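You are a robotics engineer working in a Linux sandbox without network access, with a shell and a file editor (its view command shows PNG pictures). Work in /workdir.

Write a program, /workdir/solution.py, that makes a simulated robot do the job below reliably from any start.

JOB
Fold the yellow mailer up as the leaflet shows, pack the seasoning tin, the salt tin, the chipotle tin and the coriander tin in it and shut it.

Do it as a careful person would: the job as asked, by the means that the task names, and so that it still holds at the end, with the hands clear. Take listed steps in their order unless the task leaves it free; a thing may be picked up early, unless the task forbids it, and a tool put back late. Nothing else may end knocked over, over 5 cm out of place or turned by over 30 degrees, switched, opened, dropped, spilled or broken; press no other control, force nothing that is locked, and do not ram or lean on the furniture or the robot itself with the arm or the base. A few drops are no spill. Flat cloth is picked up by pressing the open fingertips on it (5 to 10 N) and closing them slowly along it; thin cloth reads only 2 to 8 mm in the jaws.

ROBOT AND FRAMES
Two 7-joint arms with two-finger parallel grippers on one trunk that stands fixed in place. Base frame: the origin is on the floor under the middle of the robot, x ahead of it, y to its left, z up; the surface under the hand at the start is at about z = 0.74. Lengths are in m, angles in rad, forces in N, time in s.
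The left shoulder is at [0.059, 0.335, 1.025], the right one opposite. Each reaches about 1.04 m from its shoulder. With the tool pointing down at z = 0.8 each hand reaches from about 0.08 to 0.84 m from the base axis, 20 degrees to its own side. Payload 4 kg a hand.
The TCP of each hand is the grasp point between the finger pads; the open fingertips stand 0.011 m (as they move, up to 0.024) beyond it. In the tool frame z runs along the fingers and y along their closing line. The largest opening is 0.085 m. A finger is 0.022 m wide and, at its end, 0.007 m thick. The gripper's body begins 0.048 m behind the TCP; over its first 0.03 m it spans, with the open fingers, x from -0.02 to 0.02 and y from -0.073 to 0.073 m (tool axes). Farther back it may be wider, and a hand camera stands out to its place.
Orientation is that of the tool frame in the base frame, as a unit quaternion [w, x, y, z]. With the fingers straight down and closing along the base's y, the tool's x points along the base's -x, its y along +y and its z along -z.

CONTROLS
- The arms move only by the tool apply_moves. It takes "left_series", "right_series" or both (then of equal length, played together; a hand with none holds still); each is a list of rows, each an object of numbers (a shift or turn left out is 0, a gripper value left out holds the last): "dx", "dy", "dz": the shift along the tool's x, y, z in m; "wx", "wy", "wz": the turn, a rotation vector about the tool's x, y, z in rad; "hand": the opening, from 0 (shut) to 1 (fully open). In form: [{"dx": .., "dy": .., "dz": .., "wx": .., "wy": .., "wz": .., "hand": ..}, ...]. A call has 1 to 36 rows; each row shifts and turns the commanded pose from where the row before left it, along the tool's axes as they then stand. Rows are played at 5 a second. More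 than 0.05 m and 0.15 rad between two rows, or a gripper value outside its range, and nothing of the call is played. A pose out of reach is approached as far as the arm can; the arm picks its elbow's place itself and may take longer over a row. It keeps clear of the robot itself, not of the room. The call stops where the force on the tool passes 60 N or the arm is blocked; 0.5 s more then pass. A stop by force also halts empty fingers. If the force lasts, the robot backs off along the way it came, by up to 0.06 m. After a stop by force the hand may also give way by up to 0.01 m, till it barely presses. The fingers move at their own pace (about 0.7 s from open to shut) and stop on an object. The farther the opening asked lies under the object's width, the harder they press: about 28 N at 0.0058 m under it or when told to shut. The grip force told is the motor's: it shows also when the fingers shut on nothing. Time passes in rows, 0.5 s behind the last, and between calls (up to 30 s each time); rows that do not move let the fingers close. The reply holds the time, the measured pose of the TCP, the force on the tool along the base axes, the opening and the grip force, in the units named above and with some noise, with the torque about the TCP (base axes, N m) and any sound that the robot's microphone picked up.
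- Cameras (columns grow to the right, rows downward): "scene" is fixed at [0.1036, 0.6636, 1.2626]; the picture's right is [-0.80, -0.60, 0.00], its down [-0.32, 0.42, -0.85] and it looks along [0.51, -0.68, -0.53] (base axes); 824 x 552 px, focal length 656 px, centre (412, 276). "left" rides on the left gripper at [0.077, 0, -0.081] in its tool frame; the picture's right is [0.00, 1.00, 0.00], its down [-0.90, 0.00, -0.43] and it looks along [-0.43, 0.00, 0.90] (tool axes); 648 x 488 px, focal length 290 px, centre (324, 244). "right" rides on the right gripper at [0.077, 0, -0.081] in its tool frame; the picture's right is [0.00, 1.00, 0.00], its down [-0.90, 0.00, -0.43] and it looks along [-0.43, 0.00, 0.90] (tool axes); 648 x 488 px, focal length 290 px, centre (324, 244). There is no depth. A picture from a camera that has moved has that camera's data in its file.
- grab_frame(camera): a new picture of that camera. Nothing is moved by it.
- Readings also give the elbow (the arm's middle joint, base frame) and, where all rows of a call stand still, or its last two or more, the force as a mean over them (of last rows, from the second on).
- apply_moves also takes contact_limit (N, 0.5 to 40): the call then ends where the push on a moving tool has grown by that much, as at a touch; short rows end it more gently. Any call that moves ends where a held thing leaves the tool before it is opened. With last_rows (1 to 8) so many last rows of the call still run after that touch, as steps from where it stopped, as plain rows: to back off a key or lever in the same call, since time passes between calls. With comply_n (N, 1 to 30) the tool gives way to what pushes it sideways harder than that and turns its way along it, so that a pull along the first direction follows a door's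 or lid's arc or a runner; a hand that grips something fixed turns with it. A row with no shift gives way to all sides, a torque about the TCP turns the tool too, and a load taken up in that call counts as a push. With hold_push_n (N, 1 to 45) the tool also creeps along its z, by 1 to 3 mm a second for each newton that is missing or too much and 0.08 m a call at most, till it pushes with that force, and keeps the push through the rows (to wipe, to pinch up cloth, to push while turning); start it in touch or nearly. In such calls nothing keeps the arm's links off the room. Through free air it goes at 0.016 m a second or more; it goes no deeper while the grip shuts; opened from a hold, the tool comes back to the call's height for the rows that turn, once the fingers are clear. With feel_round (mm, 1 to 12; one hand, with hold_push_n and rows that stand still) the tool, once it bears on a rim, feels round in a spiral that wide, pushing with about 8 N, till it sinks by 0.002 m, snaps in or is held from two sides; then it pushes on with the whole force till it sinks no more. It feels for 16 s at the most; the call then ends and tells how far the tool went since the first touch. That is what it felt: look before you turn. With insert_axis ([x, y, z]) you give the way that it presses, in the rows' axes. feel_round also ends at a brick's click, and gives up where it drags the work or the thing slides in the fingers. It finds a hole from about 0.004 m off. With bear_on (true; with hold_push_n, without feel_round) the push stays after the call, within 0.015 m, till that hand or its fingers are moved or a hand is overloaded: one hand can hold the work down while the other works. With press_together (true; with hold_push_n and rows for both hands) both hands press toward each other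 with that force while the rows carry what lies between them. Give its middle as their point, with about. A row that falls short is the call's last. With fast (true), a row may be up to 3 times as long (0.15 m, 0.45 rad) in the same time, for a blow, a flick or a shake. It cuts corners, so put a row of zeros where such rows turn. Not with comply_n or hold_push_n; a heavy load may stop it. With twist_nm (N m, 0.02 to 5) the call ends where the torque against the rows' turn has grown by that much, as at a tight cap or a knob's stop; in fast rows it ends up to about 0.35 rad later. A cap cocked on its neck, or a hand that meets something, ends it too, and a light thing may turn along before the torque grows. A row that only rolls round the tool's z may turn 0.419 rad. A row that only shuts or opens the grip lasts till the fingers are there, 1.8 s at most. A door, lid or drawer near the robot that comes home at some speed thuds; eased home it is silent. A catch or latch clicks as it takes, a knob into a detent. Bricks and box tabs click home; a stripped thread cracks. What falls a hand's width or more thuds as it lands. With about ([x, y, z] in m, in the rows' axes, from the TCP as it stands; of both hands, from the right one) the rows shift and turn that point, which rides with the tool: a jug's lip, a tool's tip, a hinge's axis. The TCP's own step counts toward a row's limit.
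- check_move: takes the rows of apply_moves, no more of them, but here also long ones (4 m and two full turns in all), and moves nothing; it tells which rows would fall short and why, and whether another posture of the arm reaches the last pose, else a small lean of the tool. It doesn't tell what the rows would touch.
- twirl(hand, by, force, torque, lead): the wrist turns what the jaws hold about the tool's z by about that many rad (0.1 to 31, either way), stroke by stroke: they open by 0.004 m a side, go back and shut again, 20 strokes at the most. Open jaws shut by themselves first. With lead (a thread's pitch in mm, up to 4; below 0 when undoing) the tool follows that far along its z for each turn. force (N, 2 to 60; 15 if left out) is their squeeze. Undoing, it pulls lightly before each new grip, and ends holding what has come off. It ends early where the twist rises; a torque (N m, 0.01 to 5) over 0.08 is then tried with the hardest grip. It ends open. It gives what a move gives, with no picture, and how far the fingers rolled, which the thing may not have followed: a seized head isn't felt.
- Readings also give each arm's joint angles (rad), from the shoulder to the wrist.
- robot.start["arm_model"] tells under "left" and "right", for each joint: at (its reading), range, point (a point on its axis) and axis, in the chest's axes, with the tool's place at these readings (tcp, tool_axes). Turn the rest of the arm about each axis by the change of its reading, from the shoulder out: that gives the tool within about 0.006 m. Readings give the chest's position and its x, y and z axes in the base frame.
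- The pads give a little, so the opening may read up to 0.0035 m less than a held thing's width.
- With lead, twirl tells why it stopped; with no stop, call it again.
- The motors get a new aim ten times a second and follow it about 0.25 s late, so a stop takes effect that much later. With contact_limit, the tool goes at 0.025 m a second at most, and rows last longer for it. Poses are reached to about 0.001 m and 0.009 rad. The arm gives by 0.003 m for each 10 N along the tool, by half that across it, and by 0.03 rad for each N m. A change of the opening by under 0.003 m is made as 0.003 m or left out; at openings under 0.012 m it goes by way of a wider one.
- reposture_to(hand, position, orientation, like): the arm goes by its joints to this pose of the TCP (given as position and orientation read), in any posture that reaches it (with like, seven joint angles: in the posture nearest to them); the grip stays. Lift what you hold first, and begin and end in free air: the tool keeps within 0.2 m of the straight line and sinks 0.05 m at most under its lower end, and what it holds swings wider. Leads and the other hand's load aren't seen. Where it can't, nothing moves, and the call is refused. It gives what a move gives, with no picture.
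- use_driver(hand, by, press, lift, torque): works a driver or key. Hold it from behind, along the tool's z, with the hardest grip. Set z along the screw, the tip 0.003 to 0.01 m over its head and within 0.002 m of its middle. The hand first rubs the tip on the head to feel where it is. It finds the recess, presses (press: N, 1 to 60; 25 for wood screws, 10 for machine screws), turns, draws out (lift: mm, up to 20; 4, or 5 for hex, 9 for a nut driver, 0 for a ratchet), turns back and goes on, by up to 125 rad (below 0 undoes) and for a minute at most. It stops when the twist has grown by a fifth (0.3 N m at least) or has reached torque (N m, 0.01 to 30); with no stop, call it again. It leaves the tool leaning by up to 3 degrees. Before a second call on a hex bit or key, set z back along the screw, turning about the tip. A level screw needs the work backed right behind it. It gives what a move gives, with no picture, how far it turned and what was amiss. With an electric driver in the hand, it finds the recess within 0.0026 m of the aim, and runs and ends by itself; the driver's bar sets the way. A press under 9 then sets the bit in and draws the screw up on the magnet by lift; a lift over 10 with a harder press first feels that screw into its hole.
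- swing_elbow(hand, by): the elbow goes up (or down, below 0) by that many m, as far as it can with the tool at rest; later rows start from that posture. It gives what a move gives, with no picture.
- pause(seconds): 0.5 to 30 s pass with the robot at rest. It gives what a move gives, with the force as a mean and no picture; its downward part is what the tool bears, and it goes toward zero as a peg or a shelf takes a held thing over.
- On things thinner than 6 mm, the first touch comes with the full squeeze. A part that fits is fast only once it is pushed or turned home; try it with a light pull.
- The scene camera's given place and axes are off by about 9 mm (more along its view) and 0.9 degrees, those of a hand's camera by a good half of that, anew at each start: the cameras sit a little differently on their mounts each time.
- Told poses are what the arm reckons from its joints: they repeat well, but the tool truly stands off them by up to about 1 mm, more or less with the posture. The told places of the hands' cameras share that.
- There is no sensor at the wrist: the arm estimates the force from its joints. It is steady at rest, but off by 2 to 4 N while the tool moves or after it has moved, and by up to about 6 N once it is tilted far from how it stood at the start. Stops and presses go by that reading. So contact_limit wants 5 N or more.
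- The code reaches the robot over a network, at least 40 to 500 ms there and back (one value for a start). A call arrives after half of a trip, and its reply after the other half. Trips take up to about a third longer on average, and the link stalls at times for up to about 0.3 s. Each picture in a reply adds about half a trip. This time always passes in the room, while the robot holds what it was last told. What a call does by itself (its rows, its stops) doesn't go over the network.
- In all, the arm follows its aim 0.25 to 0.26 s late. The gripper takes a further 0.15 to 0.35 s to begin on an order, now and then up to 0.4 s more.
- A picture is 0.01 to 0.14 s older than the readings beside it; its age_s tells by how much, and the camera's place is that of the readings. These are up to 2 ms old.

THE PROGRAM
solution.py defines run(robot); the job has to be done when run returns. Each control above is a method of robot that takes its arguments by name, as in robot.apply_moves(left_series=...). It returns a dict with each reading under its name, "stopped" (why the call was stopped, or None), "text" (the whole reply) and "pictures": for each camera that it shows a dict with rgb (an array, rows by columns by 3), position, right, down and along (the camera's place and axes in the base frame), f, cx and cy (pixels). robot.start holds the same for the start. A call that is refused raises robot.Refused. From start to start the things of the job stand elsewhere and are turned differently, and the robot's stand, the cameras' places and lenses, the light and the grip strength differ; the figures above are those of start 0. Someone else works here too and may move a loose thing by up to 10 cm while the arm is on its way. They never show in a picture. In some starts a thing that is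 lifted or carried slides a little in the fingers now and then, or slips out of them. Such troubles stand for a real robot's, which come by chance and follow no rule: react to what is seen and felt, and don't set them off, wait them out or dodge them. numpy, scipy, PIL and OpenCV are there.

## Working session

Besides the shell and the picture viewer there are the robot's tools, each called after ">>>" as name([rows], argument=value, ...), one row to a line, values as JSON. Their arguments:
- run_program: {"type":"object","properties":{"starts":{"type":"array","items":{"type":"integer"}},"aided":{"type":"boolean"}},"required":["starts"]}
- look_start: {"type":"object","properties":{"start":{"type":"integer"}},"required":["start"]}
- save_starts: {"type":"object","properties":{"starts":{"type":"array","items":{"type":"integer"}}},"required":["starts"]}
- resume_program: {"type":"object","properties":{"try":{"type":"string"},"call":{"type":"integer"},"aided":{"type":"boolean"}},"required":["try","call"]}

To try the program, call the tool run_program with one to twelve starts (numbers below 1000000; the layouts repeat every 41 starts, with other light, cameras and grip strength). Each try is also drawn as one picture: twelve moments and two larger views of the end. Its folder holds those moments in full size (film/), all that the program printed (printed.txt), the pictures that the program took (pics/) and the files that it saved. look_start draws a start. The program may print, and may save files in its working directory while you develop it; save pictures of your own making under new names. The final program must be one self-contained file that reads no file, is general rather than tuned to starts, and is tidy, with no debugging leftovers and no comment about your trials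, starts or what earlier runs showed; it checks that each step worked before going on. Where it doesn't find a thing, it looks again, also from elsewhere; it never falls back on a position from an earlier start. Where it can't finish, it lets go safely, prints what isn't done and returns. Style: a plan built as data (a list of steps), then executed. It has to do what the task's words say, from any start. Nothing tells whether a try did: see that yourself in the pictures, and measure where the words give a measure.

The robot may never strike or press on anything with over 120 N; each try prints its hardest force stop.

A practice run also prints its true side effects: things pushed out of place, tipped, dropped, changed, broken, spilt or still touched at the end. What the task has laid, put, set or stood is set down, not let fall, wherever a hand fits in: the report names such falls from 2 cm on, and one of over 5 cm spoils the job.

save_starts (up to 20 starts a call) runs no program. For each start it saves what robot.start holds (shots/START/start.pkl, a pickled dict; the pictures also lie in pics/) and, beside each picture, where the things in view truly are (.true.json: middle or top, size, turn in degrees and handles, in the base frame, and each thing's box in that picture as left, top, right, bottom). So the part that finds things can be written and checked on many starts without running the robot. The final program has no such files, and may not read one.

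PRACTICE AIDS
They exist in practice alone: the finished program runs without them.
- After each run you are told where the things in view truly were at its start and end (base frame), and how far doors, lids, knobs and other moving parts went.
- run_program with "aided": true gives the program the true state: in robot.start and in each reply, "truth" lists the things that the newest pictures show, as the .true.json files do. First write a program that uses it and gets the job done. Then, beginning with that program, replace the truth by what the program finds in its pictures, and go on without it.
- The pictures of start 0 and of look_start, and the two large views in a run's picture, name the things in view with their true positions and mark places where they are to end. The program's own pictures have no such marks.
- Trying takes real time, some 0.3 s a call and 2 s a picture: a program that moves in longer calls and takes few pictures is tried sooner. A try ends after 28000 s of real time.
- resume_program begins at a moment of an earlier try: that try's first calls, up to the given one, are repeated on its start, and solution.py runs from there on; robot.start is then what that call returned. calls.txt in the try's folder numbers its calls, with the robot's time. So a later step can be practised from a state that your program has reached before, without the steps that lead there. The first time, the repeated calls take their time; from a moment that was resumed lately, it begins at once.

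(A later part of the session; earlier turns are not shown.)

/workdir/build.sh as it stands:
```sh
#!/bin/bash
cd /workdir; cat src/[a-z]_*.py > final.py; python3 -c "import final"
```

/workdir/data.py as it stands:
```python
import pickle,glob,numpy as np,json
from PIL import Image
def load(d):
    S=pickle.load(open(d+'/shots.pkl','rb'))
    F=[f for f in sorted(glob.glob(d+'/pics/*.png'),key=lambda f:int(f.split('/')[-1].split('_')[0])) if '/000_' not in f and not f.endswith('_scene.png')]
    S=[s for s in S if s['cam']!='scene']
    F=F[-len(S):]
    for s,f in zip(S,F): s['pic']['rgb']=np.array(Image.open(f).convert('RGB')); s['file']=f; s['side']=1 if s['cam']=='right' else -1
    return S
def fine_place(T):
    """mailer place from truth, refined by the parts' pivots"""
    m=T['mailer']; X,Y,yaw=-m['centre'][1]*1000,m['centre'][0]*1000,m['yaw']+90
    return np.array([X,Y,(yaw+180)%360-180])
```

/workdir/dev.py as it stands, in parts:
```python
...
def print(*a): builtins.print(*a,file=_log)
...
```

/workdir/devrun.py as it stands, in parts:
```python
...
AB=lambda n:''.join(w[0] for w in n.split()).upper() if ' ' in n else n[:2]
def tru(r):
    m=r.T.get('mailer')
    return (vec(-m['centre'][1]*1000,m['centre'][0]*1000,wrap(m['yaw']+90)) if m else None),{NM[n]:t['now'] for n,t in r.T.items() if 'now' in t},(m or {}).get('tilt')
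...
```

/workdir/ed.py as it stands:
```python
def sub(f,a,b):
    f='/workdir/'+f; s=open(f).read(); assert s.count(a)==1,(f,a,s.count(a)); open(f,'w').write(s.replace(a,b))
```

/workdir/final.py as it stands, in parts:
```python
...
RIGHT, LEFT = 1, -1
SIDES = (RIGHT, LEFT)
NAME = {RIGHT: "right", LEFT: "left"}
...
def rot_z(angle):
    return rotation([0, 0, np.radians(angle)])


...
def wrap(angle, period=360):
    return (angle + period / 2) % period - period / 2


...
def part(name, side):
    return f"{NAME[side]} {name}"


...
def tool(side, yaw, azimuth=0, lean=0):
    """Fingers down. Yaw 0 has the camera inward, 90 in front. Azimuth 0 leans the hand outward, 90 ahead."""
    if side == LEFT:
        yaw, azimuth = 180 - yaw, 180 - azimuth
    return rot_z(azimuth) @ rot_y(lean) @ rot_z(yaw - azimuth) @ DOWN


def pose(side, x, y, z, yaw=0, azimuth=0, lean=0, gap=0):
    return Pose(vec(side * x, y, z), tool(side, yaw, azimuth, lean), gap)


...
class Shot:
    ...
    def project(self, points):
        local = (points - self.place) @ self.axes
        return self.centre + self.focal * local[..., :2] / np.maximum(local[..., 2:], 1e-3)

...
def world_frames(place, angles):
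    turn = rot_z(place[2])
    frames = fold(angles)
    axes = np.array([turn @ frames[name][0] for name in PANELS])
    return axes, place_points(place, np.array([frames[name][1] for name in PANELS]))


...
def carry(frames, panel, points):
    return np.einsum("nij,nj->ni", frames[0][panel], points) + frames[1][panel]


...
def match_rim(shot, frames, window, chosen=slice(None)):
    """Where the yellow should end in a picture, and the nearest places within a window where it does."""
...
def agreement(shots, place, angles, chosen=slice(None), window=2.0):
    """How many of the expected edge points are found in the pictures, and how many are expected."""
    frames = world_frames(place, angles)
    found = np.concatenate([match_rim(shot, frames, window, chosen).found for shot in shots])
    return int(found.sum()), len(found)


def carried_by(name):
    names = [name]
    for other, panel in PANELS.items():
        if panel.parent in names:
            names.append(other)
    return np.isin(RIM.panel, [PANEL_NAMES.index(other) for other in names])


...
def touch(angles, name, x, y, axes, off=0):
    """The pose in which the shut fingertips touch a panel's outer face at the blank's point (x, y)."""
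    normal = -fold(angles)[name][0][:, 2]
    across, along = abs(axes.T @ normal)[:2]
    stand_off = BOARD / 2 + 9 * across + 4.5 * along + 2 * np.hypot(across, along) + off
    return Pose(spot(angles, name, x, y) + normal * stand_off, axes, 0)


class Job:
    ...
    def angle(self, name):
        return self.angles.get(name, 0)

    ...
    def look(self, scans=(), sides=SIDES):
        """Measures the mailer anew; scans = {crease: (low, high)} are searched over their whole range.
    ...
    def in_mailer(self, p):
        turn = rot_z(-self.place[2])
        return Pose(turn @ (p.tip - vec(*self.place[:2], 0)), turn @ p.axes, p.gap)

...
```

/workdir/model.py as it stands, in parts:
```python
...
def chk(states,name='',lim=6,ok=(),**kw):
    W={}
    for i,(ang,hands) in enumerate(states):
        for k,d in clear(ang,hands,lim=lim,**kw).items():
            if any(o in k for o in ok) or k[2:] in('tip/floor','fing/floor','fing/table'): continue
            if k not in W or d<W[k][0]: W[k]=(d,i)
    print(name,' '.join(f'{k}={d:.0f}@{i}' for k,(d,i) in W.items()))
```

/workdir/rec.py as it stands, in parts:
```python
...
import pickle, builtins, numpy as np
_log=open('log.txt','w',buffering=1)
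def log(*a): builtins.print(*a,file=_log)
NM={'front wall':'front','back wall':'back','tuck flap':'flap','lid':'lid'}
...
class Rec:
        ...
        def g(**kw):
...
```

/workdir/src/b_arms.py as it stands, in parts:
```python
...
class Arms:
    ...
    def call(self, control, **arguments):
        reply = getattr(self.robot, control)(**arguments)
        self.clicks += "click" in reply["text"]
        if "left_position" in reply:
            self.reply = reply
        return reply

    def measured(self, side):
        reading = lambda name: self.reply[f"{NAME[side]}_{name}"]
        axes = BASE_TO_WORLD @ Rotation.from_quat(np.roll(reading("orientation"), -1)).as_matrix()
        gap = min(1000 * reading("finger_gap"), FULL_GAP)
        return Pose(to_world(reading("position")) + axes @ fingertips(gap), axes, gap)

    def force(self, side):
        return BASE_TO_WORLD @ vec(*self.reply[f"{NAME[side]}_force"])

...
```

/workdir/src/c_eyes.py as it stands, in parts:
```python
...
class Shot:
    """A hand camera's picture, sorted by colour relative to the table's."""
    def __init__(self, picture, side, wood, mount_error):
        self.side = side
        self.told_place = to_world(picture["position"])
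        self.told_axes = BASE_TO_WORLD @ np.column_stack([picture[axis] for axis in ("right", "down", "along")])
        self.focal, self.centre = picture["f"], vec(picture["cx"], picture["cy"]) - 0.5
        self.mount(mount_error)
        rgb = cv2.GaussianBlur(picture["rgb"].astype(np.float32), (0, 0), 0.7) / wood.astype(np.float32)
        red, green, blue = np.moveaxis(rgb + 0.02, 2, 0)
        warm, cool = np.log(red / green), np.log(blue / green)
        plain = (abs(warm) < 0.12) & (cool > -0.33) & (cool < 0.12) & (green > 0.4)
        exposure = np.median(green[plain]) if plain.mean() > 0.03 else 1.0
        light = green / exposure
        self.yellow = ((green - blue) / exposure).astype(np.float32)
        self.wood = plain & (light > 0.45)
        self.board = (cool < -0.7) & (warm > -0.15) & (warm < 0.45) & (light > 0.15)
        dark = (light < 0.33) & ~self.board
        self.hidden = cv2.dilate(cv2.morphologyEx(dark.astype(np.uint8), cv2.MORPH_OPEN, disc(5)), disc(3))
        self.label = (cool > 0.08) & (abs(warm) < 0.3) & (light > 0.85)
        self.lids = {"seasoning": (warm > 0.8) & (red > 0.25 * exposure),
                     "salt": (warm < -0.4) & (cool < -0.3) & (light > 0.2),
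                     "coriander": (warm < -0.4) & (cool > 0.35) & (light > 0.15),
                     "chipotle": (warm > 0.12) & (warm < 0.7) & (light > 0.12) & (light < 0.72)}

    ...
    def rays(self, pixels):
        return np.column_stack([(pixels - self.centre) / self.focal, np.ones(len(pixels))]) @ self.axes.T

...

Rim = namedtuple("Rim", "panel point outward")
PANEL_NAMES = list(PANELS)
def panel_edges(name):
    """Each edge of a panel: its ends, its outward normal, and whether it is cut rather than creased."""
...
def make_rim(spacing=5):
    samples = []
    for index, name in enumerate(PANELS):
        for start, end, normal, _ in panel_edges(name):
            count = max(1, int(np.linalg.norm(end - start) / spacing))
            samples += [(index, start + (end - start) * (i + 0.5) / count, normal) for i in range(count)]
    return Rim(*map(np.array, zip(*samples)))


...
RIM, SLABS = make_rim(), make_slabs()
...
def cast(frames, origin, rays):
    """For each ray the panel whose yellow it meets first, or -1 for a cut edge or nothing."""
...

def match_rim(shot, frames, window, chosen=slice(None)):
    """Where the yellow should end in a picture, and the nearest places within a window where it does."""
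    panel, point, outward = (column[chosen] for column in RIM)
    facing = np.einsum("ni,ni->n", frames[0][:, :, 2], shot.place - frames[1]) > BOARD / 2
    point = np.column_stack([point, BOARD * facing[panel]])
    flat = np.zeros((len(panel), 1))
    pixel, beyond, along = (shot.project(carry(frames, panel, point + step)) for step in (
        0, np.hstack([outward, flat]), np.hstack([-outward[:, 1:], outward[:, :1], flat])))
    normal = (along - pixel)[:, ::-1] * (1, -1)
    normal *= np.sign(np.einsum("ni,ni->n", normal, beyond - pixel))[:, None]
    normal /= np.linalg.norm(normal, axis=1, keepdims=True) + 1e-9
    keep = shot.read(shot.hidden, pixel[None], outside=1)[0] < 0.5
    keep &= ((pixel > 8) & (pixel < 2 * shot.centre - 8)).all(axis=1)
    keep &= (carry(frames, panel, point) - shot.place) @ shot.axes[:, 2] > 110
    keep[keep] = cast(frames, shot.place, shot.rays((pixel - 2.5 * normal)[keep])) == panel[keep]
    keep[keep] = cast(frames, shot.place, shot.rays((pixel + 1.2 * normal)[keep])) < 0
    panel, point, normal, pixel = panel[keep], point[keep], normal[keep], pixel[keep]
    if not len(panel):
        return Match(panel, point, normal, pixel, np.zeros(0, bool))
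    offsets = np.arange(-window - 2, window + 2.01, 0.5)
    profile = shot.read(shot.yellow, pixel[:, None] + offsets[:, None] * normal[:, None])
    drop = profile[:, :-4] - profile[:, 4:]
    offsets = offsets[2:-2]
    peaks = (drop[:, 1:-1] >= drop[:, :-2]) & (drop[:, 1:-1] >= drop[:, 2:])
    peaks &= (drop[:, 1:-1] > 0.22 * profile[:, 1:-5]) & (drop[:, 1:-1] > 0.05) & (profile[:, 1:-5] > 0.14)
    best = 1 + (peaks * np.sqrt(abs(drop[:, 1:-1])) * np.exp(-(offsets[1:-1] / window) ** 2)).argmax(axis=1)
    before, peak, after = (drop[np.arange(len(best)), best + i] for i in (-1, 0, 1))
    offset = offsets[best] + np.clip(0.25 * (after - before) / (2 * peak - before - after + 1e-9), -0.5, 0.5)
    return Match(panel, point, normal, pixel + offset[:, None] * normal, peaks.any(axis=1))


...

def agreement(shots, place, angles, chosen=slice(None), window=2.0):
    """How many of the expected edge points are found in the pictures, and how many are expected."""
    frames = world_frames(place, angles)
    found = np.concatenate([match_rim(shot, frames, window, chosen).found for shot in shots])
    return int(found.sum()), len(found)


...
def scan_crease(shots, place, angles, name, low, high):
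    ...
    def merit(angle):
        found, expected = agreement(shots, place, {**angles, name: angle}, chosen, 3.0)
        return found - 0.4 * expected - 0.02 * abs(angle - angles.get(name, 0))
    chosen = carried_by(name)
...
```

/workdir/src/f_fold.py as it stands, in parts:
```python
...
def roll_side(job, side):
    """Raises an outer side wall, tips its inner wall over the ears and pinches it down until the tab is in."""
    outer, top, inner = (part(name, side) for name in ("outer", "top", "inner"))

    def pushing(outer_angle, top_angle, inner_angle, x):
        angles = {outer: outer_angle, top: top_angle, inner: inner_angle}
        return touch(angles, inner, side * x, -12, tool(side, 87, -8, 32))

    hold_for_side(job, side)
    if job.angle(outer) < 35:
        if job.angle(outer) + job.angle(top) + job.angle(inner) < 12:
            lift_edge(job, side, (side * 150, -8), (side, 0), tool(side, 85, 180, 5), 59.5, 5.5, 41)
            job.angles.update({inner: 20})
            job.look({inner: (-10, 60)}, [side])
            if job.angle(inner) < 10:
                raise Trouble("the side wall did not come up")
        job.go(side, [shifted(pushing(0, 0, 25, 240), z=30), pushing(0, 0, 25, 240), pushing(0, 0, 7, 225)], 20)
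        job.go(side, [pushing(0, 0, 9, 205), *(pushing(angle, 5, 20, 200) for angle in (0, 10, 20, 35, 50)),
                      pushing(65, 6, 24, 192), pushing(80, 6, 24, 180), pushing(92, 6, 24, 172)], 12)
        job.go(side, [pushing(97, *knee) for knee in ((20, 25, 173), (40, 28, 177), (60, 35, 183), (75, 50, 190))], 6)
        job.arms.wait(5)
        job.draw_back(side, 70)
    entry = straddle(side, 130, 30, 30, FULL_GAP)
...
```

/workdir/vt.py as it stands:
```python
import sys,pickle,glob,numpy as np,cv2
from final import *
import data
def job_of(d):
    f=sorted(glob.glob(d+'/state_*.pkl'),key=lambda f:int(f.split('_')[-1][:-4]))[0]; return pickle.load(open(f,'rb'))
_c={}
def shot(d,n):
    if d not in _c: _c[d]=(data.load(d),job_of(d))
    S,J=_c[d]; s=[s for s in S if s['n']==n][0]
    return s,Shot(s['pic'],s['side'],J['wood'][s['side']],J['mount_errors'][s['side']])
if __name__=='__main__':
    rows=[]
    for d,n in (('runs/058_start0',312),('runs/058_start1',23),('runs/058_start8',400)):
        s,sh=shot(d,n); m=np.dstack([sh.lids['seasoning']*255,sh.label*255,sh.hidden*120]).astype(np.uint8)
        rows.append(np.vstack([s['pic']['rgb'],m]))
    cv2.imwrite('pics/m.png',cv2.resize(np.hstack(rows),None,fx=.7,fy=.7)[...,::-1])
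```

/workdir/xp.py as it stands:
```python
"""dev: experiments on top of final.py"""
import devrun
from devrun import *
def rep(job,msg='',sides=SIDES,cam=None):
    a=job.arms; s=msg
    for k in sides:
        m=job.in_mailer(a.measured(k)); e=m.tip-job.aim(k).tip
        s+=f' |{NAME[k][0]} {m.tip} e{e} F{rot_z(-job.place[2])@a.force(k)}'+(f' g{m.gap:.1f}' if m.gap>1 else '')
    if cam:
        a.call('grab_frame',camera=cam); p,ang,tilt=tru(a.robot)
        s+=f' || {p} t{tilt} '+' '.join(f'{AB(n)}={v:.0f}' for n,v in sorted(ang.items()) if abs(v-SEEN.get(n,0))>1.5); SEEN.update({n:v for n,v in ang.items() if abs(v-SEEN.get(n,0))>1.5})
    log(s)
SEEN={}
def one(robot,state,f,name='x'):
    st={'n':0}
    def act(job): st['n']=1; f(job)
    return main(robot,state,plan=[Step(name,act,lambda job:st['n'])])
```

View /workdir/pics/m.png

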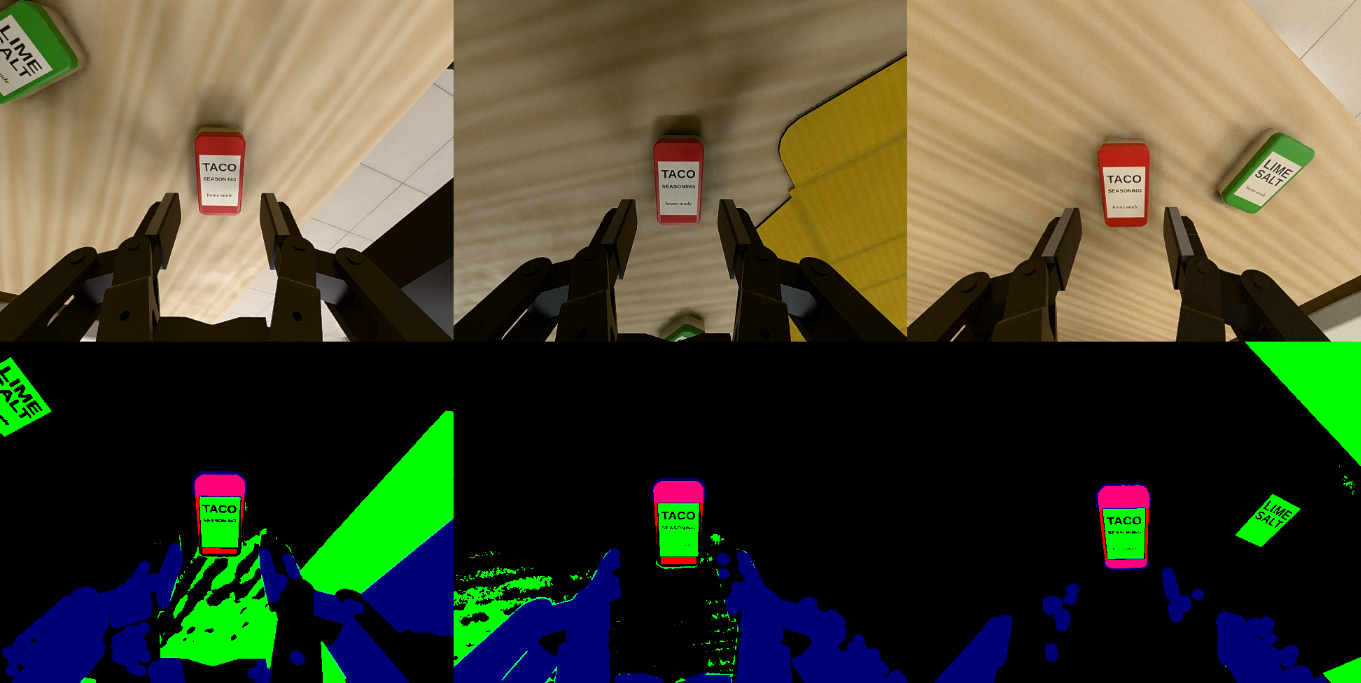

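```bash
cd /workdir && sed -n '/def side2/,/^def [a-z]*[0-9]*(/p' st2.py; grep -h -E 'lift' runs/03[789]*/log.txt | cut -c1-200; awk '$1>=176 && $1<=186' runs/058_start0/joints.txt | cut -c1-130
```

```text
def side2(k,s):
    n=SN[s]
    def E(t,L,dz=-2):
        c=V(150,dz)+L*cs(t)+V(6.5,0); return pose(s,c[0],-8,c[1],85,180,5)
    k.mv(s,[E(0,67,110)])
    L=squeeze(k,s,E,59.5,5.5)
    k.mv(s,[E(t,L) for t in (0,5,10,16,23,31,41)],8,True); k.wait(2); k.see(HN[-s],msg='lift')
    k.mv(s,[E(41,75),E(25,85)],20)
    P=lambda o,t,i,x,lean:touch({'outer'+n:o,'top'+n:t,'inner'+n:i},'inner'+n,s*x,-12,tool(s,87,-8,lean))
    k.mv(s,[P(0,0,25,240,30),P(0,0,7,225,30)],20)
    k.mv(s,[P(0,0,9,205,30)]+[P(o,5,20,200,32) for o in (0,10,20,35,50)]+[P(o,6,24,x,32) for o,x in ((65,192),(80,180),(92,172))],12,True); k.see(HN[-s],msg='up')
    for t,i,x in ((20,25,173),(40,28,177),(60,35,183),(75,50,190)):
        k.mv(s,[P(97,t,i,x,32)],6,True); k.see(HN[s],HN[-s],msg=f'knee{t}')
    k.wait(5)
    k.out(s,70); k.see(HN[s],HN[-s],msg='knee set')
def G2(s,xo,zo,lean,gap,y=-10):
    c=V(xo,zo)-gap/2*cs(-lean); return (V(s*c[0],y,c[1]),Rx(3)@tool(s,90,0,lean),gap)
def roll3(k,s):
  [lift] [0.447, 0.005, 0.741] -90.0  back=88 bearL=79 bearR=80 fearL=84 fearR=77 front=89 innerR=24 topR=12
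  [lift] [0.449, 0.004, 0.741] -90.0  back=83 bearL=79 bearR=90 fearL=84 fearR=90 front=83 innerL=22 innerR=103 outerR=90 topL=13 topR=78
176 app r tip [188. 448. 191.] q [-0.7  0.7 -1.4  1.8  0.5  1.   2.2] el [522. 261. 601.] F [-1.  0. -0.] l tip [-37. 452.   2.] q
177 app r tip [210. 462. 100.] q [-0.3  0.8 -1.   1.8  0.8  1.1  2. ] el [419. 332. 593.] F [-1.  1.  1.] l tip [-37. 452.   2.] q
179 app r tip [210. 461.   7.] q [-0.2  0.9 -0.9  1.9  1.   0.9  1.9] el [401. 379. 549.] F [-0.  1.  1.] l tip [-37. 452.   2.] q
180 app r tip [211. 461.  -0.] q [-0.2  0.9 -0.9  1.9  1.   0.9  1.9] el [401. 384. 544.] F [ 1. -1.  7.] l tip [-37. 452.   2.] q
181 app r tip [206. 461.  -0.] q [-0.2  0.9 -0.9  1.9  1.   0.9  1.8] el [393. 386. 543.] F [ 8. -0.  7.] l tip [-36. 452.   2.] q
182 app r tip [206. 461.  -0.] q [-0.2  0.9 -0.9  1.9  1.   0.9  1.8] el [394. 386. 543.] F [ 7. -1.  8.] l tip [-36. 452.   2.] q
183 app r tip [194. 461.  35.] q [-0.2  0.9 -0.9  1.9  0.9  1.   1.9] el [391. 372. 561.] F [ 9. -1.  4.] l tip [-36. 452.   2.] q
185 app r tip [232. 461.  34.] q [-0.3  0.9 -0.9  1.9  1.   1.   1.9] el [426. 360. 564.] F [-0.  1. -0.] l tip [-36. 452.   2.] q
```

```bash
cd /workdir && cat >> xp.py <<'EOF'
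def trace(job,cams=('scene',),sides=SIDES):
    """log truth after every move"""
    a=job.arms; call=a.call
    def cl(c,**kw):
        x=call(c,**kw)
        if c in('apply_moves','pause') and TR['on']:
            for cam in cams: call('grab_frame',camera=cam)
            p,ang,tilt=tru(a.robot); ch={n:v for n,v in sorted(ang.items()) if abs(v-SEEN.get(n,0))>1.5}; SEEN.update(ch)
            if ch or tilt:
                s=f'{a.robot.n} '
                for k in sides:
                    m=job.in_mailer(a.measured(k)); s+=f'{NAME[k][0]}{m.tip.round()} F{(rot_z(-job.place[2])@a.force(k)).round()}'+(f' g{m.gap:.1f} ' if m.gap>1 else ' ')
                log(s.replace('.]',']').replace('. ',' ')+(f'tilt{tilt} ' if tilt else '')+' '.join(f'{AB(n)}={v:.0f}' for n,v in ch.items()))
        return x
    a.call=cl
TR={'on':True}
EOF
python3 - <<'EOF'
import sys; sys.path.insert(0,'/workdir')
from ed import sub
sub('src/c_eyes.py',"(warm < 0.45) & (light > 0.15)\n        dark = (light < 0.33) & ~self.board","(warm < 0.45) & (light > 0.2)\n        dark = (rgb.max(axis=2) < 0.33 * exposure) & ~self.board")
sub('src/f_fold.py','59.5, 5.5, 41)','59.5, 5.5, 45)')
sub('src/f_fold.py','if job.angle(inner) < 10:','if job.angle(inner) < 5:')
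sub('src/f_fold.py','job.angle(inner) < 12:','job.angle(inner) < 6:')
sub('src/f_fold.py','job.angles.update({inner: 20})','job.angles.update({inner: 10})')
EOF
./build.sh; cat > solution.py <<'EOF'
import sys; sys.path.insert(0,'/workdir')
from xp import *
def f(job):
    trace(job,('right','left'),[RIGHT]); roll_side(job,RIGHT)
def run(robot): one(robot,'/workdir/runs/058_start8/state_261.pkl',f)
EOF
```

```text
(no output)
```

>>> resume_program(try="runs/058_start8", call=261, aided=true)

```text
start 8: the program ran to its end; ended at 606 s after 116 calls; force stops 0; side effects: none; picture: runs/059_start8/film.png
truly, at the start (base frame, m): yellow mailer middle [0.535, -0.083, 0.741], turned 116.0 degrees; seasoning tin middle [0.814, 0.284, 0.749], turned 123.0 degrees; yellow mailer inside top [0.531, -0.085, 0.743], turned 116.0 degrees; salt tin middle [0.531, 0.213, 0.749], turned 97.0 degrees; chipotle tin middle [0.494, -0.323, 0.749], turned -141.0 degrees; coriander tin middle [0.668, -0.367, 0.749], turned -134.0 degrees; yellow mailer right front ear middle [0.558, 0.048, 0.741], turned to -0.0 degrees (shut 90.0, open 0.0); yellow mailer right inner wall middle [0.454, 0.079, 0.741], turned to 0.0 degrees (shut 90.0, open 0.0); yellow mailer right wall top middle [0.468, 0.051, 0.741], turned to -0.0 degrees (shut 90.0, open 0.0); yellow mailer left back ear middle [0.512, -0.214, 0.741], turned to 0.0 degrees (shut 90.0, open 0.0); yellow mailer right outer wall middle [0.482, 0.022, 0.741], turned to -0.0 degrees (shut 90.0, open 0.0); yellow mailer left lid wing middle [0.435, -0.242, 0.741], turned to 0.0 degrees (shut 90.0, open 0.0); yellow mailer left inner wall middle [0.616, -0.245, 0.741], turned to -0.0 degrees (shut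 90.0, open 0.0); yellow mailer left wall top middle [0.602, -0.217, 0.741], turned to -0.0 degrees (shut 90.0, open 0.0); yellow mailer left outer wall middle [0.587, -0.188, 0.741], turned to -0.0 degrees (shut 90.0, open 0.0); yellow mailer front wall middle [0.607, -0.047, 0.741], turned to 0.0 degrees (shut 90.0, open 0.0)
truly, at the end (base frame, m): yellow mailer middle [0.508, 0.012, 0.741], turned -91.0 degrees; seasoning tin middle [0.508, 0.328, 0.749], turned 124.0 degrees; yellow mailer inside top [0.512, 0.012, 0.743], turned -91.0 degrees; salt tin middle [0.445, 0.405, 0.749], turned 97.0 degrees; chipotle tin middle [0.494, -0.323, 0.749], turned -141.0 degrees; coriander tin middle [0.668, -0.367, 0.749], turned -134.0 degrees; yellow mailer left lid wing middle [0.575, 0.109, 0.849], turned to 1.3 degrees (shut 90.0, open 0.0); yellow mailer right lid wing middle [0.574, -0.087, 0.849], turned to -1.2 degrees (shut 90.0, open 0.0); yellow mailer right wall top middle [0.507, -0.074, 0.801], turned to 73.4 degrees (shut 90.0, open 0.0); yellow mailer left inner wall middle [0.511, 0.193, 0.742], turned to -0.0 degrees (shut 90.0, open 0.0); yellow mailer left front ear middle [0.476, 0.1, 0.772], turned to 82.3 degrees (shut 90.0, open 0.0); yellow mailer right outer wall middle [0.507, -0.077, 0.771], turned to 89.7 degrees (shut 90.0, open 0.0); yellow mailer right front ear middle [0.474, -0.073, 0.772], turned to 89.4 degrees (shut 90.0, open 0.0); yellow mailer left wall top middle [0.51, 0.161, 0.742], turned to 0.1 degrees (shut 90.0, open 0.0); yellow mailer right inner wall middle [0.507, -0.07, 0.773], turned to 105.6 degrees (shut 90.0, open 0.0); yellow mailer left back ear middle [0.543, 0.1, 0.772], turned to 79.1 degrees (shut 90.0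, open 0.0)
truly, parts that move: yellow mailer right front ear turns from 90 (shut) to 0 (open) degrees: -0 at the start, -30.9 to 140.5 on the way, 89.4 at the end; yellow mailer right inner wall turns from 90 (shut) to 0 (open) degrees: 0 at the start, 0 to 110.8 on the way, 105.6 at the end; yellow mailer right wall top turns from 90 (shut) to 0 (open) degrees: -0 at the start, -0.7 to 83 on the way, 73.4 at the end; yellow mailer left back ear turns from 90 (shut) to 0 (open) degrees: 0 at the start, -30.4 to 135.3 on the way, 79.1 at the end; yellow mailer right outer wall turns from 90 (shut) to 0 (open) degrees: -0 at the start, -0.1 to 90.4 on the way, 89.7 at the end; yellow mailer left lid wing turns from 90 (shut) to 0 (open) degrees: 0 at the start, 0 to 7.3 on the way, 1.3 at the end; yellow mailer left inner wall turns from 90 (shut) to 0 (open) degrees: -0 at the start, -0 to -0 on the way, -0 at the end; yellow mailer left wall top turns from 90 (shut) to 0 (open) degrees: -0 at the start, -0 to 0.1 on the way, 0.1 at the end
```

```bash
cd /workdir && ./L | cut -c1-150
```

```text
/workdir/runs/059_start8
264 r[199 -20 190] F[-0  4  1] ba=87 fr=88 LBE=79 LFE=82 RBE=78 RFE=79
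  look#265 [-12. 507.  -1.]   ba=87 fr=88 LBE=79(74) LFE=82 RFE=79
  look#275 [-12. 508.  -1.]   LBE=79(74) RBE=78
290 r[204  -7  39] F[11  1  6] RI=27 RT=13
293 r[203  -7  39] F[11  2  6] RI=30 RT=11
296 r[242  -8  37] F[-2  3 -0] RI=12 RT=-1
  look#297 [-12. 508.  -1.]   LBE=79(74) RI=12
303 r[ 81 -11  85] F[1 2 2] ba=81 fr=83 RBE=90 RFE=90 RI=22 RO=90 RT=7
306 r[ 42 -11  42] F[-1  2  3] RI=48 RT=80
309 r[ 43 -11  42] F[-1  3  1] RI=45 RO=88 RT=83
312 r[ 79 -17 100] F[-0  1 -0] RFE=82 RI=25 RO=57 RT=51
315 r[136 -13 125] F[-1  2  0] RT=47
318 r[136 -13 125] F[-0  2  1] g85.0 RO=49
321 r[ 94 -10  51] F[-2  2 -1] g85.0 RBE=79
324 r[62 -9 74] F[ 0  3 -2] g85.0 RBE=89 RFE=89 RI=24 RO=87
330 r[66 -9 56] F[0 3 0] g56.4 RI=27 RT=58
333 r[68 -9 44] F[-1  3  2] g46.7 RI=35 RO=88 RT=74
336 r[ 73 -10  30] F[-0  3  4] g35.2 RBE=91 RI=58 RT=79
339 r[ 75 -10  16] F[-5  1  1] g31.3 RBE=89 RI=75
342 r[77 -9 10] F[1 1 3] g28.4 RI=83 RT=78
345 r[ 80 -10   9] F[2 3 2] g20.4 RI=90
348 r[ 84 -10  12] F[-1  2 -0] g13.9 RI=106 RT=69
351 r[ 86 -10  12] F[-3  1 -1] g9.2 RI=111
357 r[ 86 -10  12] F[ 5 -8 28] g9.2 RO=90
360 r[ 86 -10  12] F[ 5 -7 27] g9.2 RI=106 RT=74
  look#377 [-12. 508.  -1.]   RFE=89 RI=106(97) RO=90 RT=73(81)
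#377 t=605 165s x ok Fr=30 Fl=37 
```

```bash
cd /workdir && sed -n '/^def hand/,$p' model.py | head -90; grep -n "^P\b\|^PAN\|^def " model.py
```

```text
def hand(gap):
    """points by part, tool axes, origin at the fingertips' middle"""
    gap=round(gap)
    if gap in _H: return _H[gap]
    t=tipz(gap); g=gap/2; H={}
    two=lambda P:np.r_[P,P*[1,-1,1]]
    H['tip']=two(_box(-11,11,g,g+6.5,0,8,1.5))
    H['fing']=two(_box(-11,11,g,g+12,8,40,2))
    out=max(60,min(73,g+45))
    L=[]
    for s in np.arange(42,t+63,3):
        y=np.interp(s,[42,t+62 if gap<40 else t+40],[g+28,out]); x=np.interp(s-t,[13,37,70],[13,14,18])
        L.append(_box(-x,x,max(g,y-30),y,s,s+.1))
    H['link']=two(np.vstack(L))
    H['palm']=np.r_[_box(-18,18,-38,38,t+48,t+62,4),_box(-20,20,-out,out,t+62,t+80,4)]
    H['body']=np.r_[_cyl(40,t+85,t+130),_cyl(47,t+130,t+330,8)]
    H['box']=_box(-53,-28,-20,20,t+74,t+120,4)
    H['cam']=np.r_[_box(58,95,-22,22,t+75,t+112,4),_box(35,80,-47,47,t+140,t+190,6),_box(35,70,-10,10,t+100,t+125,5)]
    _H[gap]={k:v*[1,1,-1] for k,v in H.items()}
    return _H[gap]
def polydist(P,poly):
    A=np.array(poly,float); B=np.roll(A,-1,0); E=B-A
    d=P[:,None]-A; t=np.clip((d*E).sum(-1)/(E*E).sum(-1),0,1)
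    dist=np.linalg.norm(d-t[...,None]*E,axis=-1).min(1)
    c=E[:,0]*d[...,1]-E[:,1]*d[...,0]
    return np.where((c>=0).all(1)|(c<=0).all(1),0,dist)
def clear(ang,hands,lim=8,cx=470):
    """hands: side -> (tip,R,gap); returns {what: distance} for all under lim"""
    T=frames(ang); out={}; W={}
    for s,(p,R,g) in hands.items():
        n='R' if s>0 else 'L'; W[s]={k:v@R.T+p for k,v in hand(g).items()}
        for k,P in W[s].items():
            if k not in('tip',) and P[:,2].min()<lim: out[f'{n}.{k}/table']=P[:,2].min()
            for pn,(Rp,tp) in T.items():
                Q=(P-tp)@Rp; dz=np.abs(Q[:,2]-1.4); m=dz<lim+1.4
                if m.any():
                    d=np.hypot(polydist(Q[m,:2],PAN[pn][3]),np.maximum(dz[m]-1.4,0)).min()
                    if d<lim: out[f'{n}.{k}/{pn}']=d
        w=p-R[:,2]*(310+tipz(g)); d=np.linalg.norm(w-V(335*s,59-cx,285))
        if d>720 or d<260: out[f'{n}.reach']=-d
    if len(W)==2:
        for k,P in W[1].items():
            tr=cKDTree(P)
            for j,Q in W[-1].items():
                d=tr.query(Q,distance_upper_bound=lim+12)[0].min()
                if d<lim+12: out[f'R.{k}/L.{j}']=d
    return out
def sweep(states,name='',**kw):
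    W={}
    for i,(ang,hands) in enumerate(states):
        for k,d in clear(ang,hands,**kw).items():
            if k not in W or d<W[k][0]: W[k]=(d,i)
    print(name,' '.join(f'{k}={d:.0f}@{i}' for k,(d,i) in W.items()))
def tool(s,yaw,az=0,lean=0):
    """right hand as given, left hand mirrored. yaw 0: camera inward; 90: camera to the front; az 0: leans to its own side, 90: to the lid"""
    if s<0: yaw,az=180-yaw,180-az
    return Rz(az)@Ry(lean)@Rz(yaw-az)@D
def pose(s,x,y,z,yaw=0,az=0,lean=0,gap=0): return (V(s*x,y,z),tool(s,yaw,az,lean),gap)
def touch(ang,panel,x,y,R,gap=0,off=0,face=-1):
    """pose whose shut fingertip touches the panel's outer (face=-1) or inner face at blank point x,y"""
    Rp,tp=frames(ang)[panel]; n=face*Rp[:,2]; l=R.T@n
    sup=9*abs(l[0])+4.5*abs(l[1])+2*np.hypot(l[0],l[1])
    return (Rp@V(x,y,1.4)+tp+n*(1.4+sup+off),R,gap)
def chk(states,name='',lim=6,ok=(),**kw):
    W={}
    for i,(ang,hands) in enumerate(states):
        for k,d in clear(ang,hands,lim=lim,**kw).items():
            if any(o in k for o in ok) or k[2:] in('tip/floor','fing/floor','fing/table'): continue
            if k not in W or d<W[k][0]: W[k]=(d,i)
    print(name,' '.join(f'{k}={d:.0f}@{i}' for k,(d,i) in W.items()))
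6:def rot(v): return Ro.from_rotvec(v).as_matrix()
11:def rect(x0,x1,y0,y1): return [(x0,y0),(x1,y0),(x1,y1),(x0,y1)]
12:PAN={'floor':(None,None,None,rect(-88.3,88.3,-51.4,51.4)),
26:def frames(ang):
33:def tipz(gap):
36:def _box(x0,x1,y0,y1,s0,s1,d=3):
41:def _cyl(r,s0,s1,d=6):
45:def hand(gap):
65:def polydist(P,poly):
71:def clear(ang,hands,lim=8,cx=470):
92:def sweep(states,name='',**kw):
98:def tool(s,yaw,az=0,lean=0):
102:def pose(s,x,y,z,yaw=0,az=0,lean=0,gap=0): return (V(s*x,y,z),tool(s,yaw,az,lean),gap)
103:def touch(ang,panel,x,y,R,gap=0,off=0,face=-1):
108:def chk(states,name='',lim=6,ok=(),**kw):
```

```bash
cd /workdir && cat > /tmp/a.py <<'EOF'
import sys; sys.path.insert(0,'/workdir')
import model as M, numpy as np
from final import *
def old(a):
    o={}
    for n,v in a.items():
        w=n.split()
        if w[0] in('left','right'):
            k={'front':'fear','back':'bear'}.get(w[1],w[1]); o[k+w[0][0].upper()]=v
        else: o[n]=v
    return o
for side in (1,-1):
  walls=dict(front=86,back=84); back,front=part('back ear',side),part('front ear',side)
  other={part('back ear',-side):88,part('front ear',-side):88} if side<0 else {}
  reach = lambda angle: side * np.interp(angle, (60, 140), (121, 124))
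  def behind(angle):
      swing = np.interp(angle, (0, 60, 135), (10, 0, -25))
      return touch({**walls, back: angle}, back, reach(angle), 70, tool(side, 87 + min(swing, 0), swing, 55))
  def before(angle):
      axes = tool(side, 85, np.interp(angle, (0, 90), (-85, 0)), np.interp(angle, (0, 90), (15, 22)))
      return touch({**walls, front: angle}, front, reach(angle), -66, axes)
  H=pose(-side,12,-8,5,85,-10,20)
  for top in (137,145,150,155):
    M.chk([(old({**walls,**other,back:top,front:-20}),{side:behind(top),-side:H})],f'B{top} {behind(top).tip.round()}',ok=('tip/bear','fing/bear'))
    M.chk([(old({**walls,**other,back:88,front:top}),{side:before(top),-side:H})],f'F{top} {before(top).tip.round()}',ok=('tip/fear',))
EOF
python3 /tmp/a.py; grep -h "look#\(135\|154\|210\|229\)" runs/058_start[08]/log.txt
```

```text
B137 [62. 21. 23.] 
F137 [ 65. -17.  18.] R.fing/fearR=0@0
B145 [58. 24. 23.] 
F145 [ 60. -19.  18.] R.fing/fearR=0@0
B150 [56. 26. 23.] 
F150 [ 58. -22.  18.] R.fing/fearR=0@0
B155 [54. 28. 23.] 
F155 [ 55. -24.  18.] R.fing/fearR=0@0 R.link/L.link=18@0 R.link/L.palm=17@0
B137 [-62.  21.  23.] R.link/fearR=0@0
F137 [-65. -17.  18.] L.fing/fearL=0@0 R.link/fearR=0@0
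B145 [-58.  24.  23.] R.link/fearR=0@0
F145 [-60. -19.  18.] L.fing/fearL=0@0 R.link/fearR=0@0
B150 [-56.  26.  23.] R.link/fearR=0@0
F150 [-58. -22.  18.] L.fing/fearL=0@0 R.link/fearR=0@0
B155 [-54.  28.  23.] R.link/fearR=0@0
F155 [-55. -24.  18.] L.fing/fearL=0@0 R.link/fearR=0@0 R.link/L.link=18@0 R.palm/L.link=17@0
  look#135 [-11. 460.   2.]   RBE=79 RFE=82
  look#154 [-11. 460.   2.]   LBE=79 LFE=82
  look#154 [-13. 508.  -2.]   ba=47
  look#210 [-12. 507.  -1.]   RBE=78 RFE=82
  look#229 [-12. 507.  -1.]   LBE=79 LFE=82(0)
```

```bash
cd /workdir && sed -i 's/  H=pose(-side,12,-8,5,85,-10,20)/  for H in (pose(-side,12,-8,5,85,-10,16),pose(-side,10,-8,5,85,-10,15),pose(-side,8,-8,5,85,-10,18)):/; s/^  for top in (137,145,150,155):/   for top in (150,):/; s/,ok=(/,lim=9,ok=(/' /tmp/a.py && sed -i 's/for side in (1,-1)/for side in (-1,)/' /tmp/a.py && python3 /tmp/a.py
```

```text
B150 [-56.  26.  23.] R.link/fearR=6@0
F150 [-58. -22.  18.] L.fing/fearL=0@0 L.link/fearL=9@0 R.link/fearR=6@0 R.link/L.link=14@0 R.link/L.palm=19@0 R.palm/L.link=14@0 R.palm/L.palm=14@0
B150 [-56.  26.  23.] 
F150 [-58. -22.  18.] L.fing/fearL=0@0 L.link/fearL=9@0 R.link/L.link=11@0 R.link/L.palm=18@0 R.palm/L.link=10@0 R.palm/L.palm=10@0
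B150 [-56.  26.  23.] R.link/fearR=5@0
F150 [-58. -22.  18.] L.fing/fearL=0@0 L.link/fearL=9@0 R.link/fearR=5@0 R.link/L.link=13@0 R.link/L.palm=18@0 R.palm/L.link=13@0 R.palm/L.palm=13@0
```

```bash
cd /workdir && cat > vm.py <<'EOF'
import sys
from vt import *
def draw(s,sh,place,angles,win=3):
    im=cv2.resize(s['pic']['rgb'],None,fx=2,fy=2); m=match_rim(sh,world_frames(place,angles),win)
    px=sh.project(carry(world_frames(place,angles),m.panel,m.point))
    for p,f in zip(px,m.found): cv2.circle(im,tuple((2*p+.5).round().astype(int)),2,(0,90,255) if f else (255,0,0),-1)
    return im
def truth(group):
    from rec import NM
    a={}
    for s,_ in group: a.update({NM[n]:t['now'] for n,t in s['truth'].items() if 'now' in t})
    return a
if __name__=='__main__':
    d=sys.argv[1]; G=[shot(d,int(n)) for n in sys.argv[2].split(',')]
    place,ang=G[0][0]['result']; print(place,{k:round(v) for k,v in ang.items()}); T=truth(G); print('true',{k:round(v) for k,v in T.items()})
    for name in sys.argv[3:]:
        print(name,[(a,*agreement([g[1] for g in G],place,{**ang,name:a},carried_by(name),3.0)) for a in range(-40,121,10)])
    cv2.imwrite('pics/m.png',cv2.resize(np.hstack([draw(s,sh,place,{**ang,**T}) for s,sh in G]),None,fx=.6,fy=.6,interpolation=cv2.INTER_AREA)[...,::-1])
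EOF
cp rec.py /tmp/rec_bak.py; sed -i "s/^_log=open('log.txt','w',buffering=1)/_log=open('log.txt' if '\/workdir'!=__import__('os').getcwd() else '\/tmp\/log.txt','w',buffering=1)/" rec.py; python3 vm.py runs/058_start8 228,229 'left front ear' 'right front ear' 'left back ear'
```

```text
[-12.65864499 507.54170782  -1.05142541] {'back': 81, 'right back ear': 76, 'left back ear': 79, 'front': 84, 'right front ear': 77, 'left front ear': 0}
true {'left wing': 1, 'right wing': -1, 'left inner': 0, 'right inner': 0, 'left front ear': 82, 'right front ear': 79, 'left top': 0, 'right top': 0, 'left back ear': 79, 'right back ear': 78}
left front ear [(-40, 4, 49), (-30, 6, 47), (-20, 6, 41), (-10, 5, 23), (0, 6, 9), (10, 13, 27), (20, 9, 30), (30, 8, 29), (40, 6, 28), (50, 6, 22), (60, 4, 20), (70, 5, 21), (80, 10, 19), (90, 7, 18), (100, 3, 17), (110, 3, 18), (120, 2, 18)]
right front ear [(-40, 4, 49), (-30, 6, 47), (-20, 6, 40), (-10, 5, 23), (0, 8, 13), (10, 12, 27), (20, 9, 29), (30, 10, 30), (40, 8, 27), (50, 8, 22), (60, 8, 20), (70, 10, 20), (80, 12, 19), (90, 5, 18), (100, 2, 17), (110, 1, 18), (120, 1, 17)]
left back ear [(-40, 0, 23), (-30, 0, 23), (-20, 1, 42), (-10, 1, 40), (0, 4, 30), (10, 5, 29), (20, 5, 26), (30, 4, 25), (40, 6, 21), (50, 5, 12), (60, 9, 18), (70, 18, 29), (80, 31, 32), (90, 17, 34), (100, 14, 40), (110, 11, 34), (120, 11, 33)]
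```

View /workdir/pics/m.png

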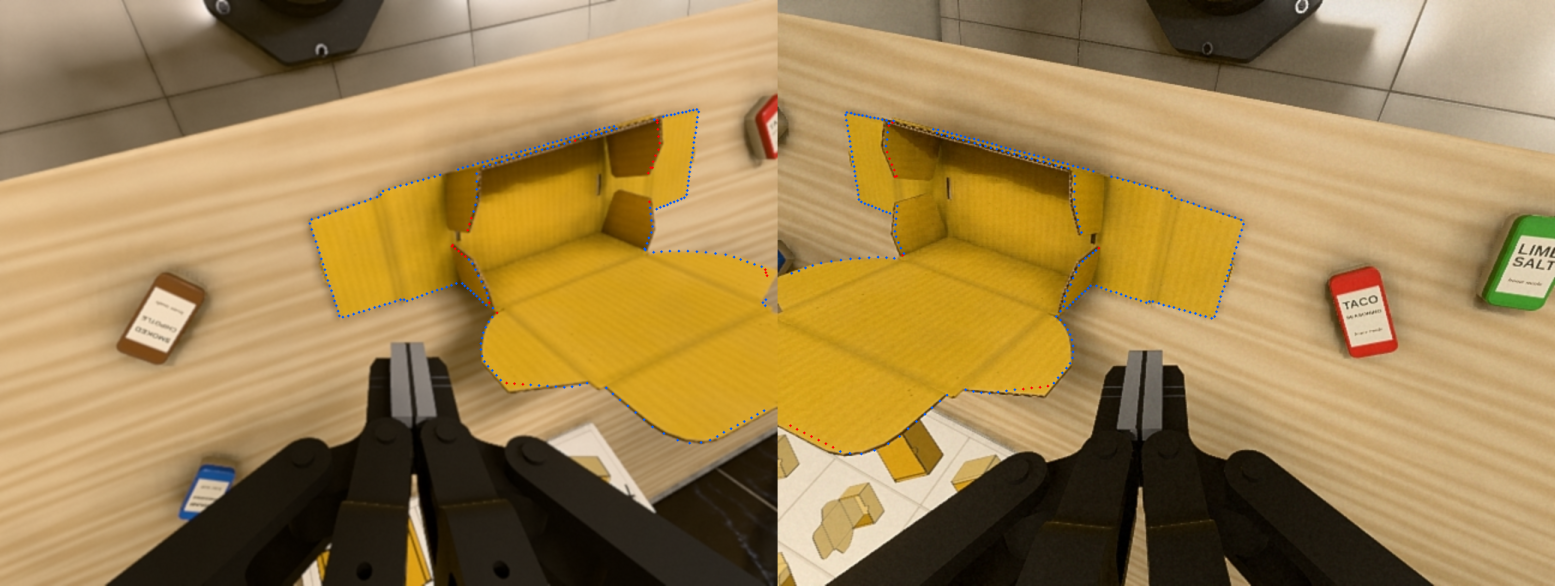

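```bash
cd /workdir && python3 - <<'EOF'
import sys; sys.path.insert(0,'/workdir')
from ed import sub
sub('src/c_eyes.py','''def match_rim(shot, frames, window, chosen=slice(None)):
    """Where the yellow should end in a picture, and the nearest places within a window where it does."""
''','''def match_rim(shot, frames, window, chosen=slice(None), overlaps=False):
    """Where the yellow should end in a picture, and the nearest places within a window where it does.
    With overlaps, a change of shade also counts where one panel stands in front of another."""
''')
sub('src/c_eyes.py','''    keep[keep] = cast(frames, shot.place, shot.rays((pixel + 1.2 * normal)[keep])) < 0
    panel, point, normal, pixel = panel[keep], point[keep], normal[keep], pixel[keep]
''','''    overlap = np.zeros(len(keep), bool)
    if overlaps:
        behind = cast(frames, shot.place, shot.rays((pixel + 4 * normal)[keep]))
        overlap[keep] = (behind >= 0) & (behind != panel[keep]) & RIM.cut[chosen][keep]
    keep[keep] = overlap[keep] | (cast(frames, shot.place, shot.rays((pixel + 1.2 * normal)[keep])) < 0)
    panel, point, normal, pixel, overlap = (column[keep] for column in (panel, point, normal, pixel, overlap))
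''')
sub('src/c_eyes.py','''    drop = profile[:, :-4] - profile[:, 4:]
''','''    drop = profile[:, :-4] - profile[:, 4:]
    drop[overlap] = 1.5 * abs(drop[overlap])
''')
sub('src/c_eyes.py','panel, point, outward = (column[chosen] for column in RIM)','panel, point, outward, _ = (column[chosen] for column in RIM)')
sub('src/c_eyes.py','Rim = namedtuple("Rim", "panel point outward")','Rim = namedtuple("Rim", "panel point outward cut")')
sub('src/c_eyes.py','''        for start, end, normal, _ in panel_edges(name):
            count''','''        for start, end, normal, cut in panel_edges(name):
            count''')
sub('src/c_eyes.py','(i + 0.5) / count, normal) for','(i + 0.5) / count, normal, cut) for')
sub('src/c_eyes.py','''def agreement(shots, place, angles, chosen=slice(None), window=2.0):''','''def agreement(shots, place, angles, chosen=slice(None), window=2.0, overlaps=False):''')
sub('src/c_eyes.py','match_rim(shot, frames, window, chosen).found for','match_rim(shot, frames, window, chosen, overlaps).found for')
sub('src/c_eyes.py','chosen, 3.0)\n        return found - 0.4','chosen, 3.0, True)\n        return found - 0.4')
EOF
./build.sh; python3 vm.py runs/058_start8 228,229 'left front ear' 'right front ear' | tail -2
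cat > vl.py <<'EOF'
"""replay saved looks: usage vl.py [-a] run..."""
import sys,copy
from vt import *
from rec import NM
from multiprocessing import Pool
AB=lambda n:''.join(w[0] for w in n.split()).upper() if ' ' in n else n[:2]
def replay(d,allv=False):
    S=data.load(d); out=[]; groups={}
    for s in S:
        if 'group' in s: groups.setdefault(s['group'],[]).append(s)
    for g,G in groups.items():
        if not G[0]['scans'] and not allv: continue
        T={}; [T.update({NM[n]:t['now'] for n,t in s['truth'].items() if 'now' in t}) for s in G]
        job=Job.__new__(Job); job.place,ang,job.locked=copy.deepcopy(G[0]['prior']); job.angles=ang
        job.shots=lambda sides:[Shot(s['pic'],s['side'],s['wood'][s['side']],s['errors'][s['side']]) for s in G]
        try: job.look(G[0]['scans'])
        except Trouble as e: out.append(f"{G[-1]['n']}:TROUBLE"); continue
        m=[s['truth']['mailer'] for s in G if 'mailer' in s['truth']]
        e=job.place-data.fine_place({'mailer':m[-1]}) if m else np.zeros(3); e[2]=wrap(e[2])
        bad=[f"{AB(n)}={T[n]:.0f}({job.angle(n):.0f})" for n in (T if allv else G[0]['scans']) if n in T and abs(T[n]-job.angle(n))>(5 if allv else 3)]
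        if abs(e).max()>2: bad.append(str(e.round(1)))
        if bad: out.append(f"{G[-1]['n']}:"+','.join(bad))
    return d+f' ({len(groups)}) '+'  '.join(out)
if __name__=='__main__':
    from functools import partial
    A=sys.argv[1:]; al='-a' in A; A=[a for a in A if a!='-a']
    for r in Pool(2).imap(partial(replay,allv=al),A): print(r)
EOF
time python3 vl.py runs/053_start4 runs/058_start0 runs/058_start8
```

```text
left front ear [(-40, 4, 49), (-30, 6, 47), (-20, 6, 41), (-10, 5, 23), (0, 6, 9), (10, 13, 27), (20, 9, 30), (30, 8, 29), (40, 6, 28), (50, 6, 22), (60, 4, 20), (70, 5, 21), (80, 10, 19), (90, 7, 18), (100, 3, 17), (110, 3, 18), (120, 2, 18)]
right front ear [(-40, 4, 49), (-30, 6, 47), (-20, 6, 40), (-10, 5, 23), (0, 8, 13), (10, 12, 27), (20, 9, 29), (30, 10, 30), (40, 8, 27), (50, 8, 22), (60, 8, 20), (70, 10, 20), (80, 12, 19), (90, 5, 18), (100, 2, 17), (110, 1, 18), (120, 1, 17)]
runs/053_start4 (43) 268:RI=9(19)  291:RI=12(21)  320:RI=96(76)  347:RI=94(103)  362:LI=-0(6)
runs/058_start0 (42) 108:[-2.1  0.2 -0.1]
runs/058_start8 (54) 210:RFE=82(-0)
real	0m17.194s
user	0m23.983s
sys	0m0.599s
```

```bash
cd /workdir && sed -i 's/carried_by(name),3.0))/carried_by(name),3.0,True))/; s/^def draw(s,sh,place,angles,win=3):/def draw(s,sh,place,angles,win=3,ov=True):/; s/world_frames(place,angles),win)/world_frames(place,angles),win,slice(None),ov)/' vm.py && python3 vm.py runs/058_start8 209,210 'right front ear' 'right back ear' | tail -3; python3 -c "
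from PIL import Image
im=Image.open('/workdir/pics/m.png'); a=im.crop((280,80,720,400)).resize((880,640)); b=im.crop((820,80,1260,400)).resize((880,640)); W=Image.new('RGB',(1760,640)); W.paste(a,(0,0)); W.paste(b,(880,0)); W.resize((1320,480)).save('/workdir/pics/m.png')"
```

```text
true {'left wing': 1, 'right wing': -1, 'right inner': 0, 'left inner': 0, 'left front ear': -14, 'right front ear': 82, 'right top': 0, 'left top': 0, 'right back ear': 78, 'left back ear': -13}
right front ear [(-40, 6, 50), (-30, 8, 48), (-20, 9, 43), (-10, 7, 23), (0, 8, 9), (10, 16, 37), (20, 12, 47), (30, 12, 52), (40, 11, 51), (50, 13, 51), (60, 20, 50), (70, 21, 50), (80, 27, 48), (90, 23, 47), (100, 8, 46), (110, 7, 46), (120, 6, 45)]
right back ear [(-40, 2, 24), (-30, 2, 24), (-20, 7, 44), (-10, 8, 47), (0, 13, 47), (10, 8, 47), (20, 7, 47), (30, 9, 47), (40, 11, 43), (50, 6, 23), (60, 15, 40), (70, 24, 51), (80, 38, 56), (90, 20, 56), (100, 17, 58), (110, 15, 57), (120, 13, 57)]
```

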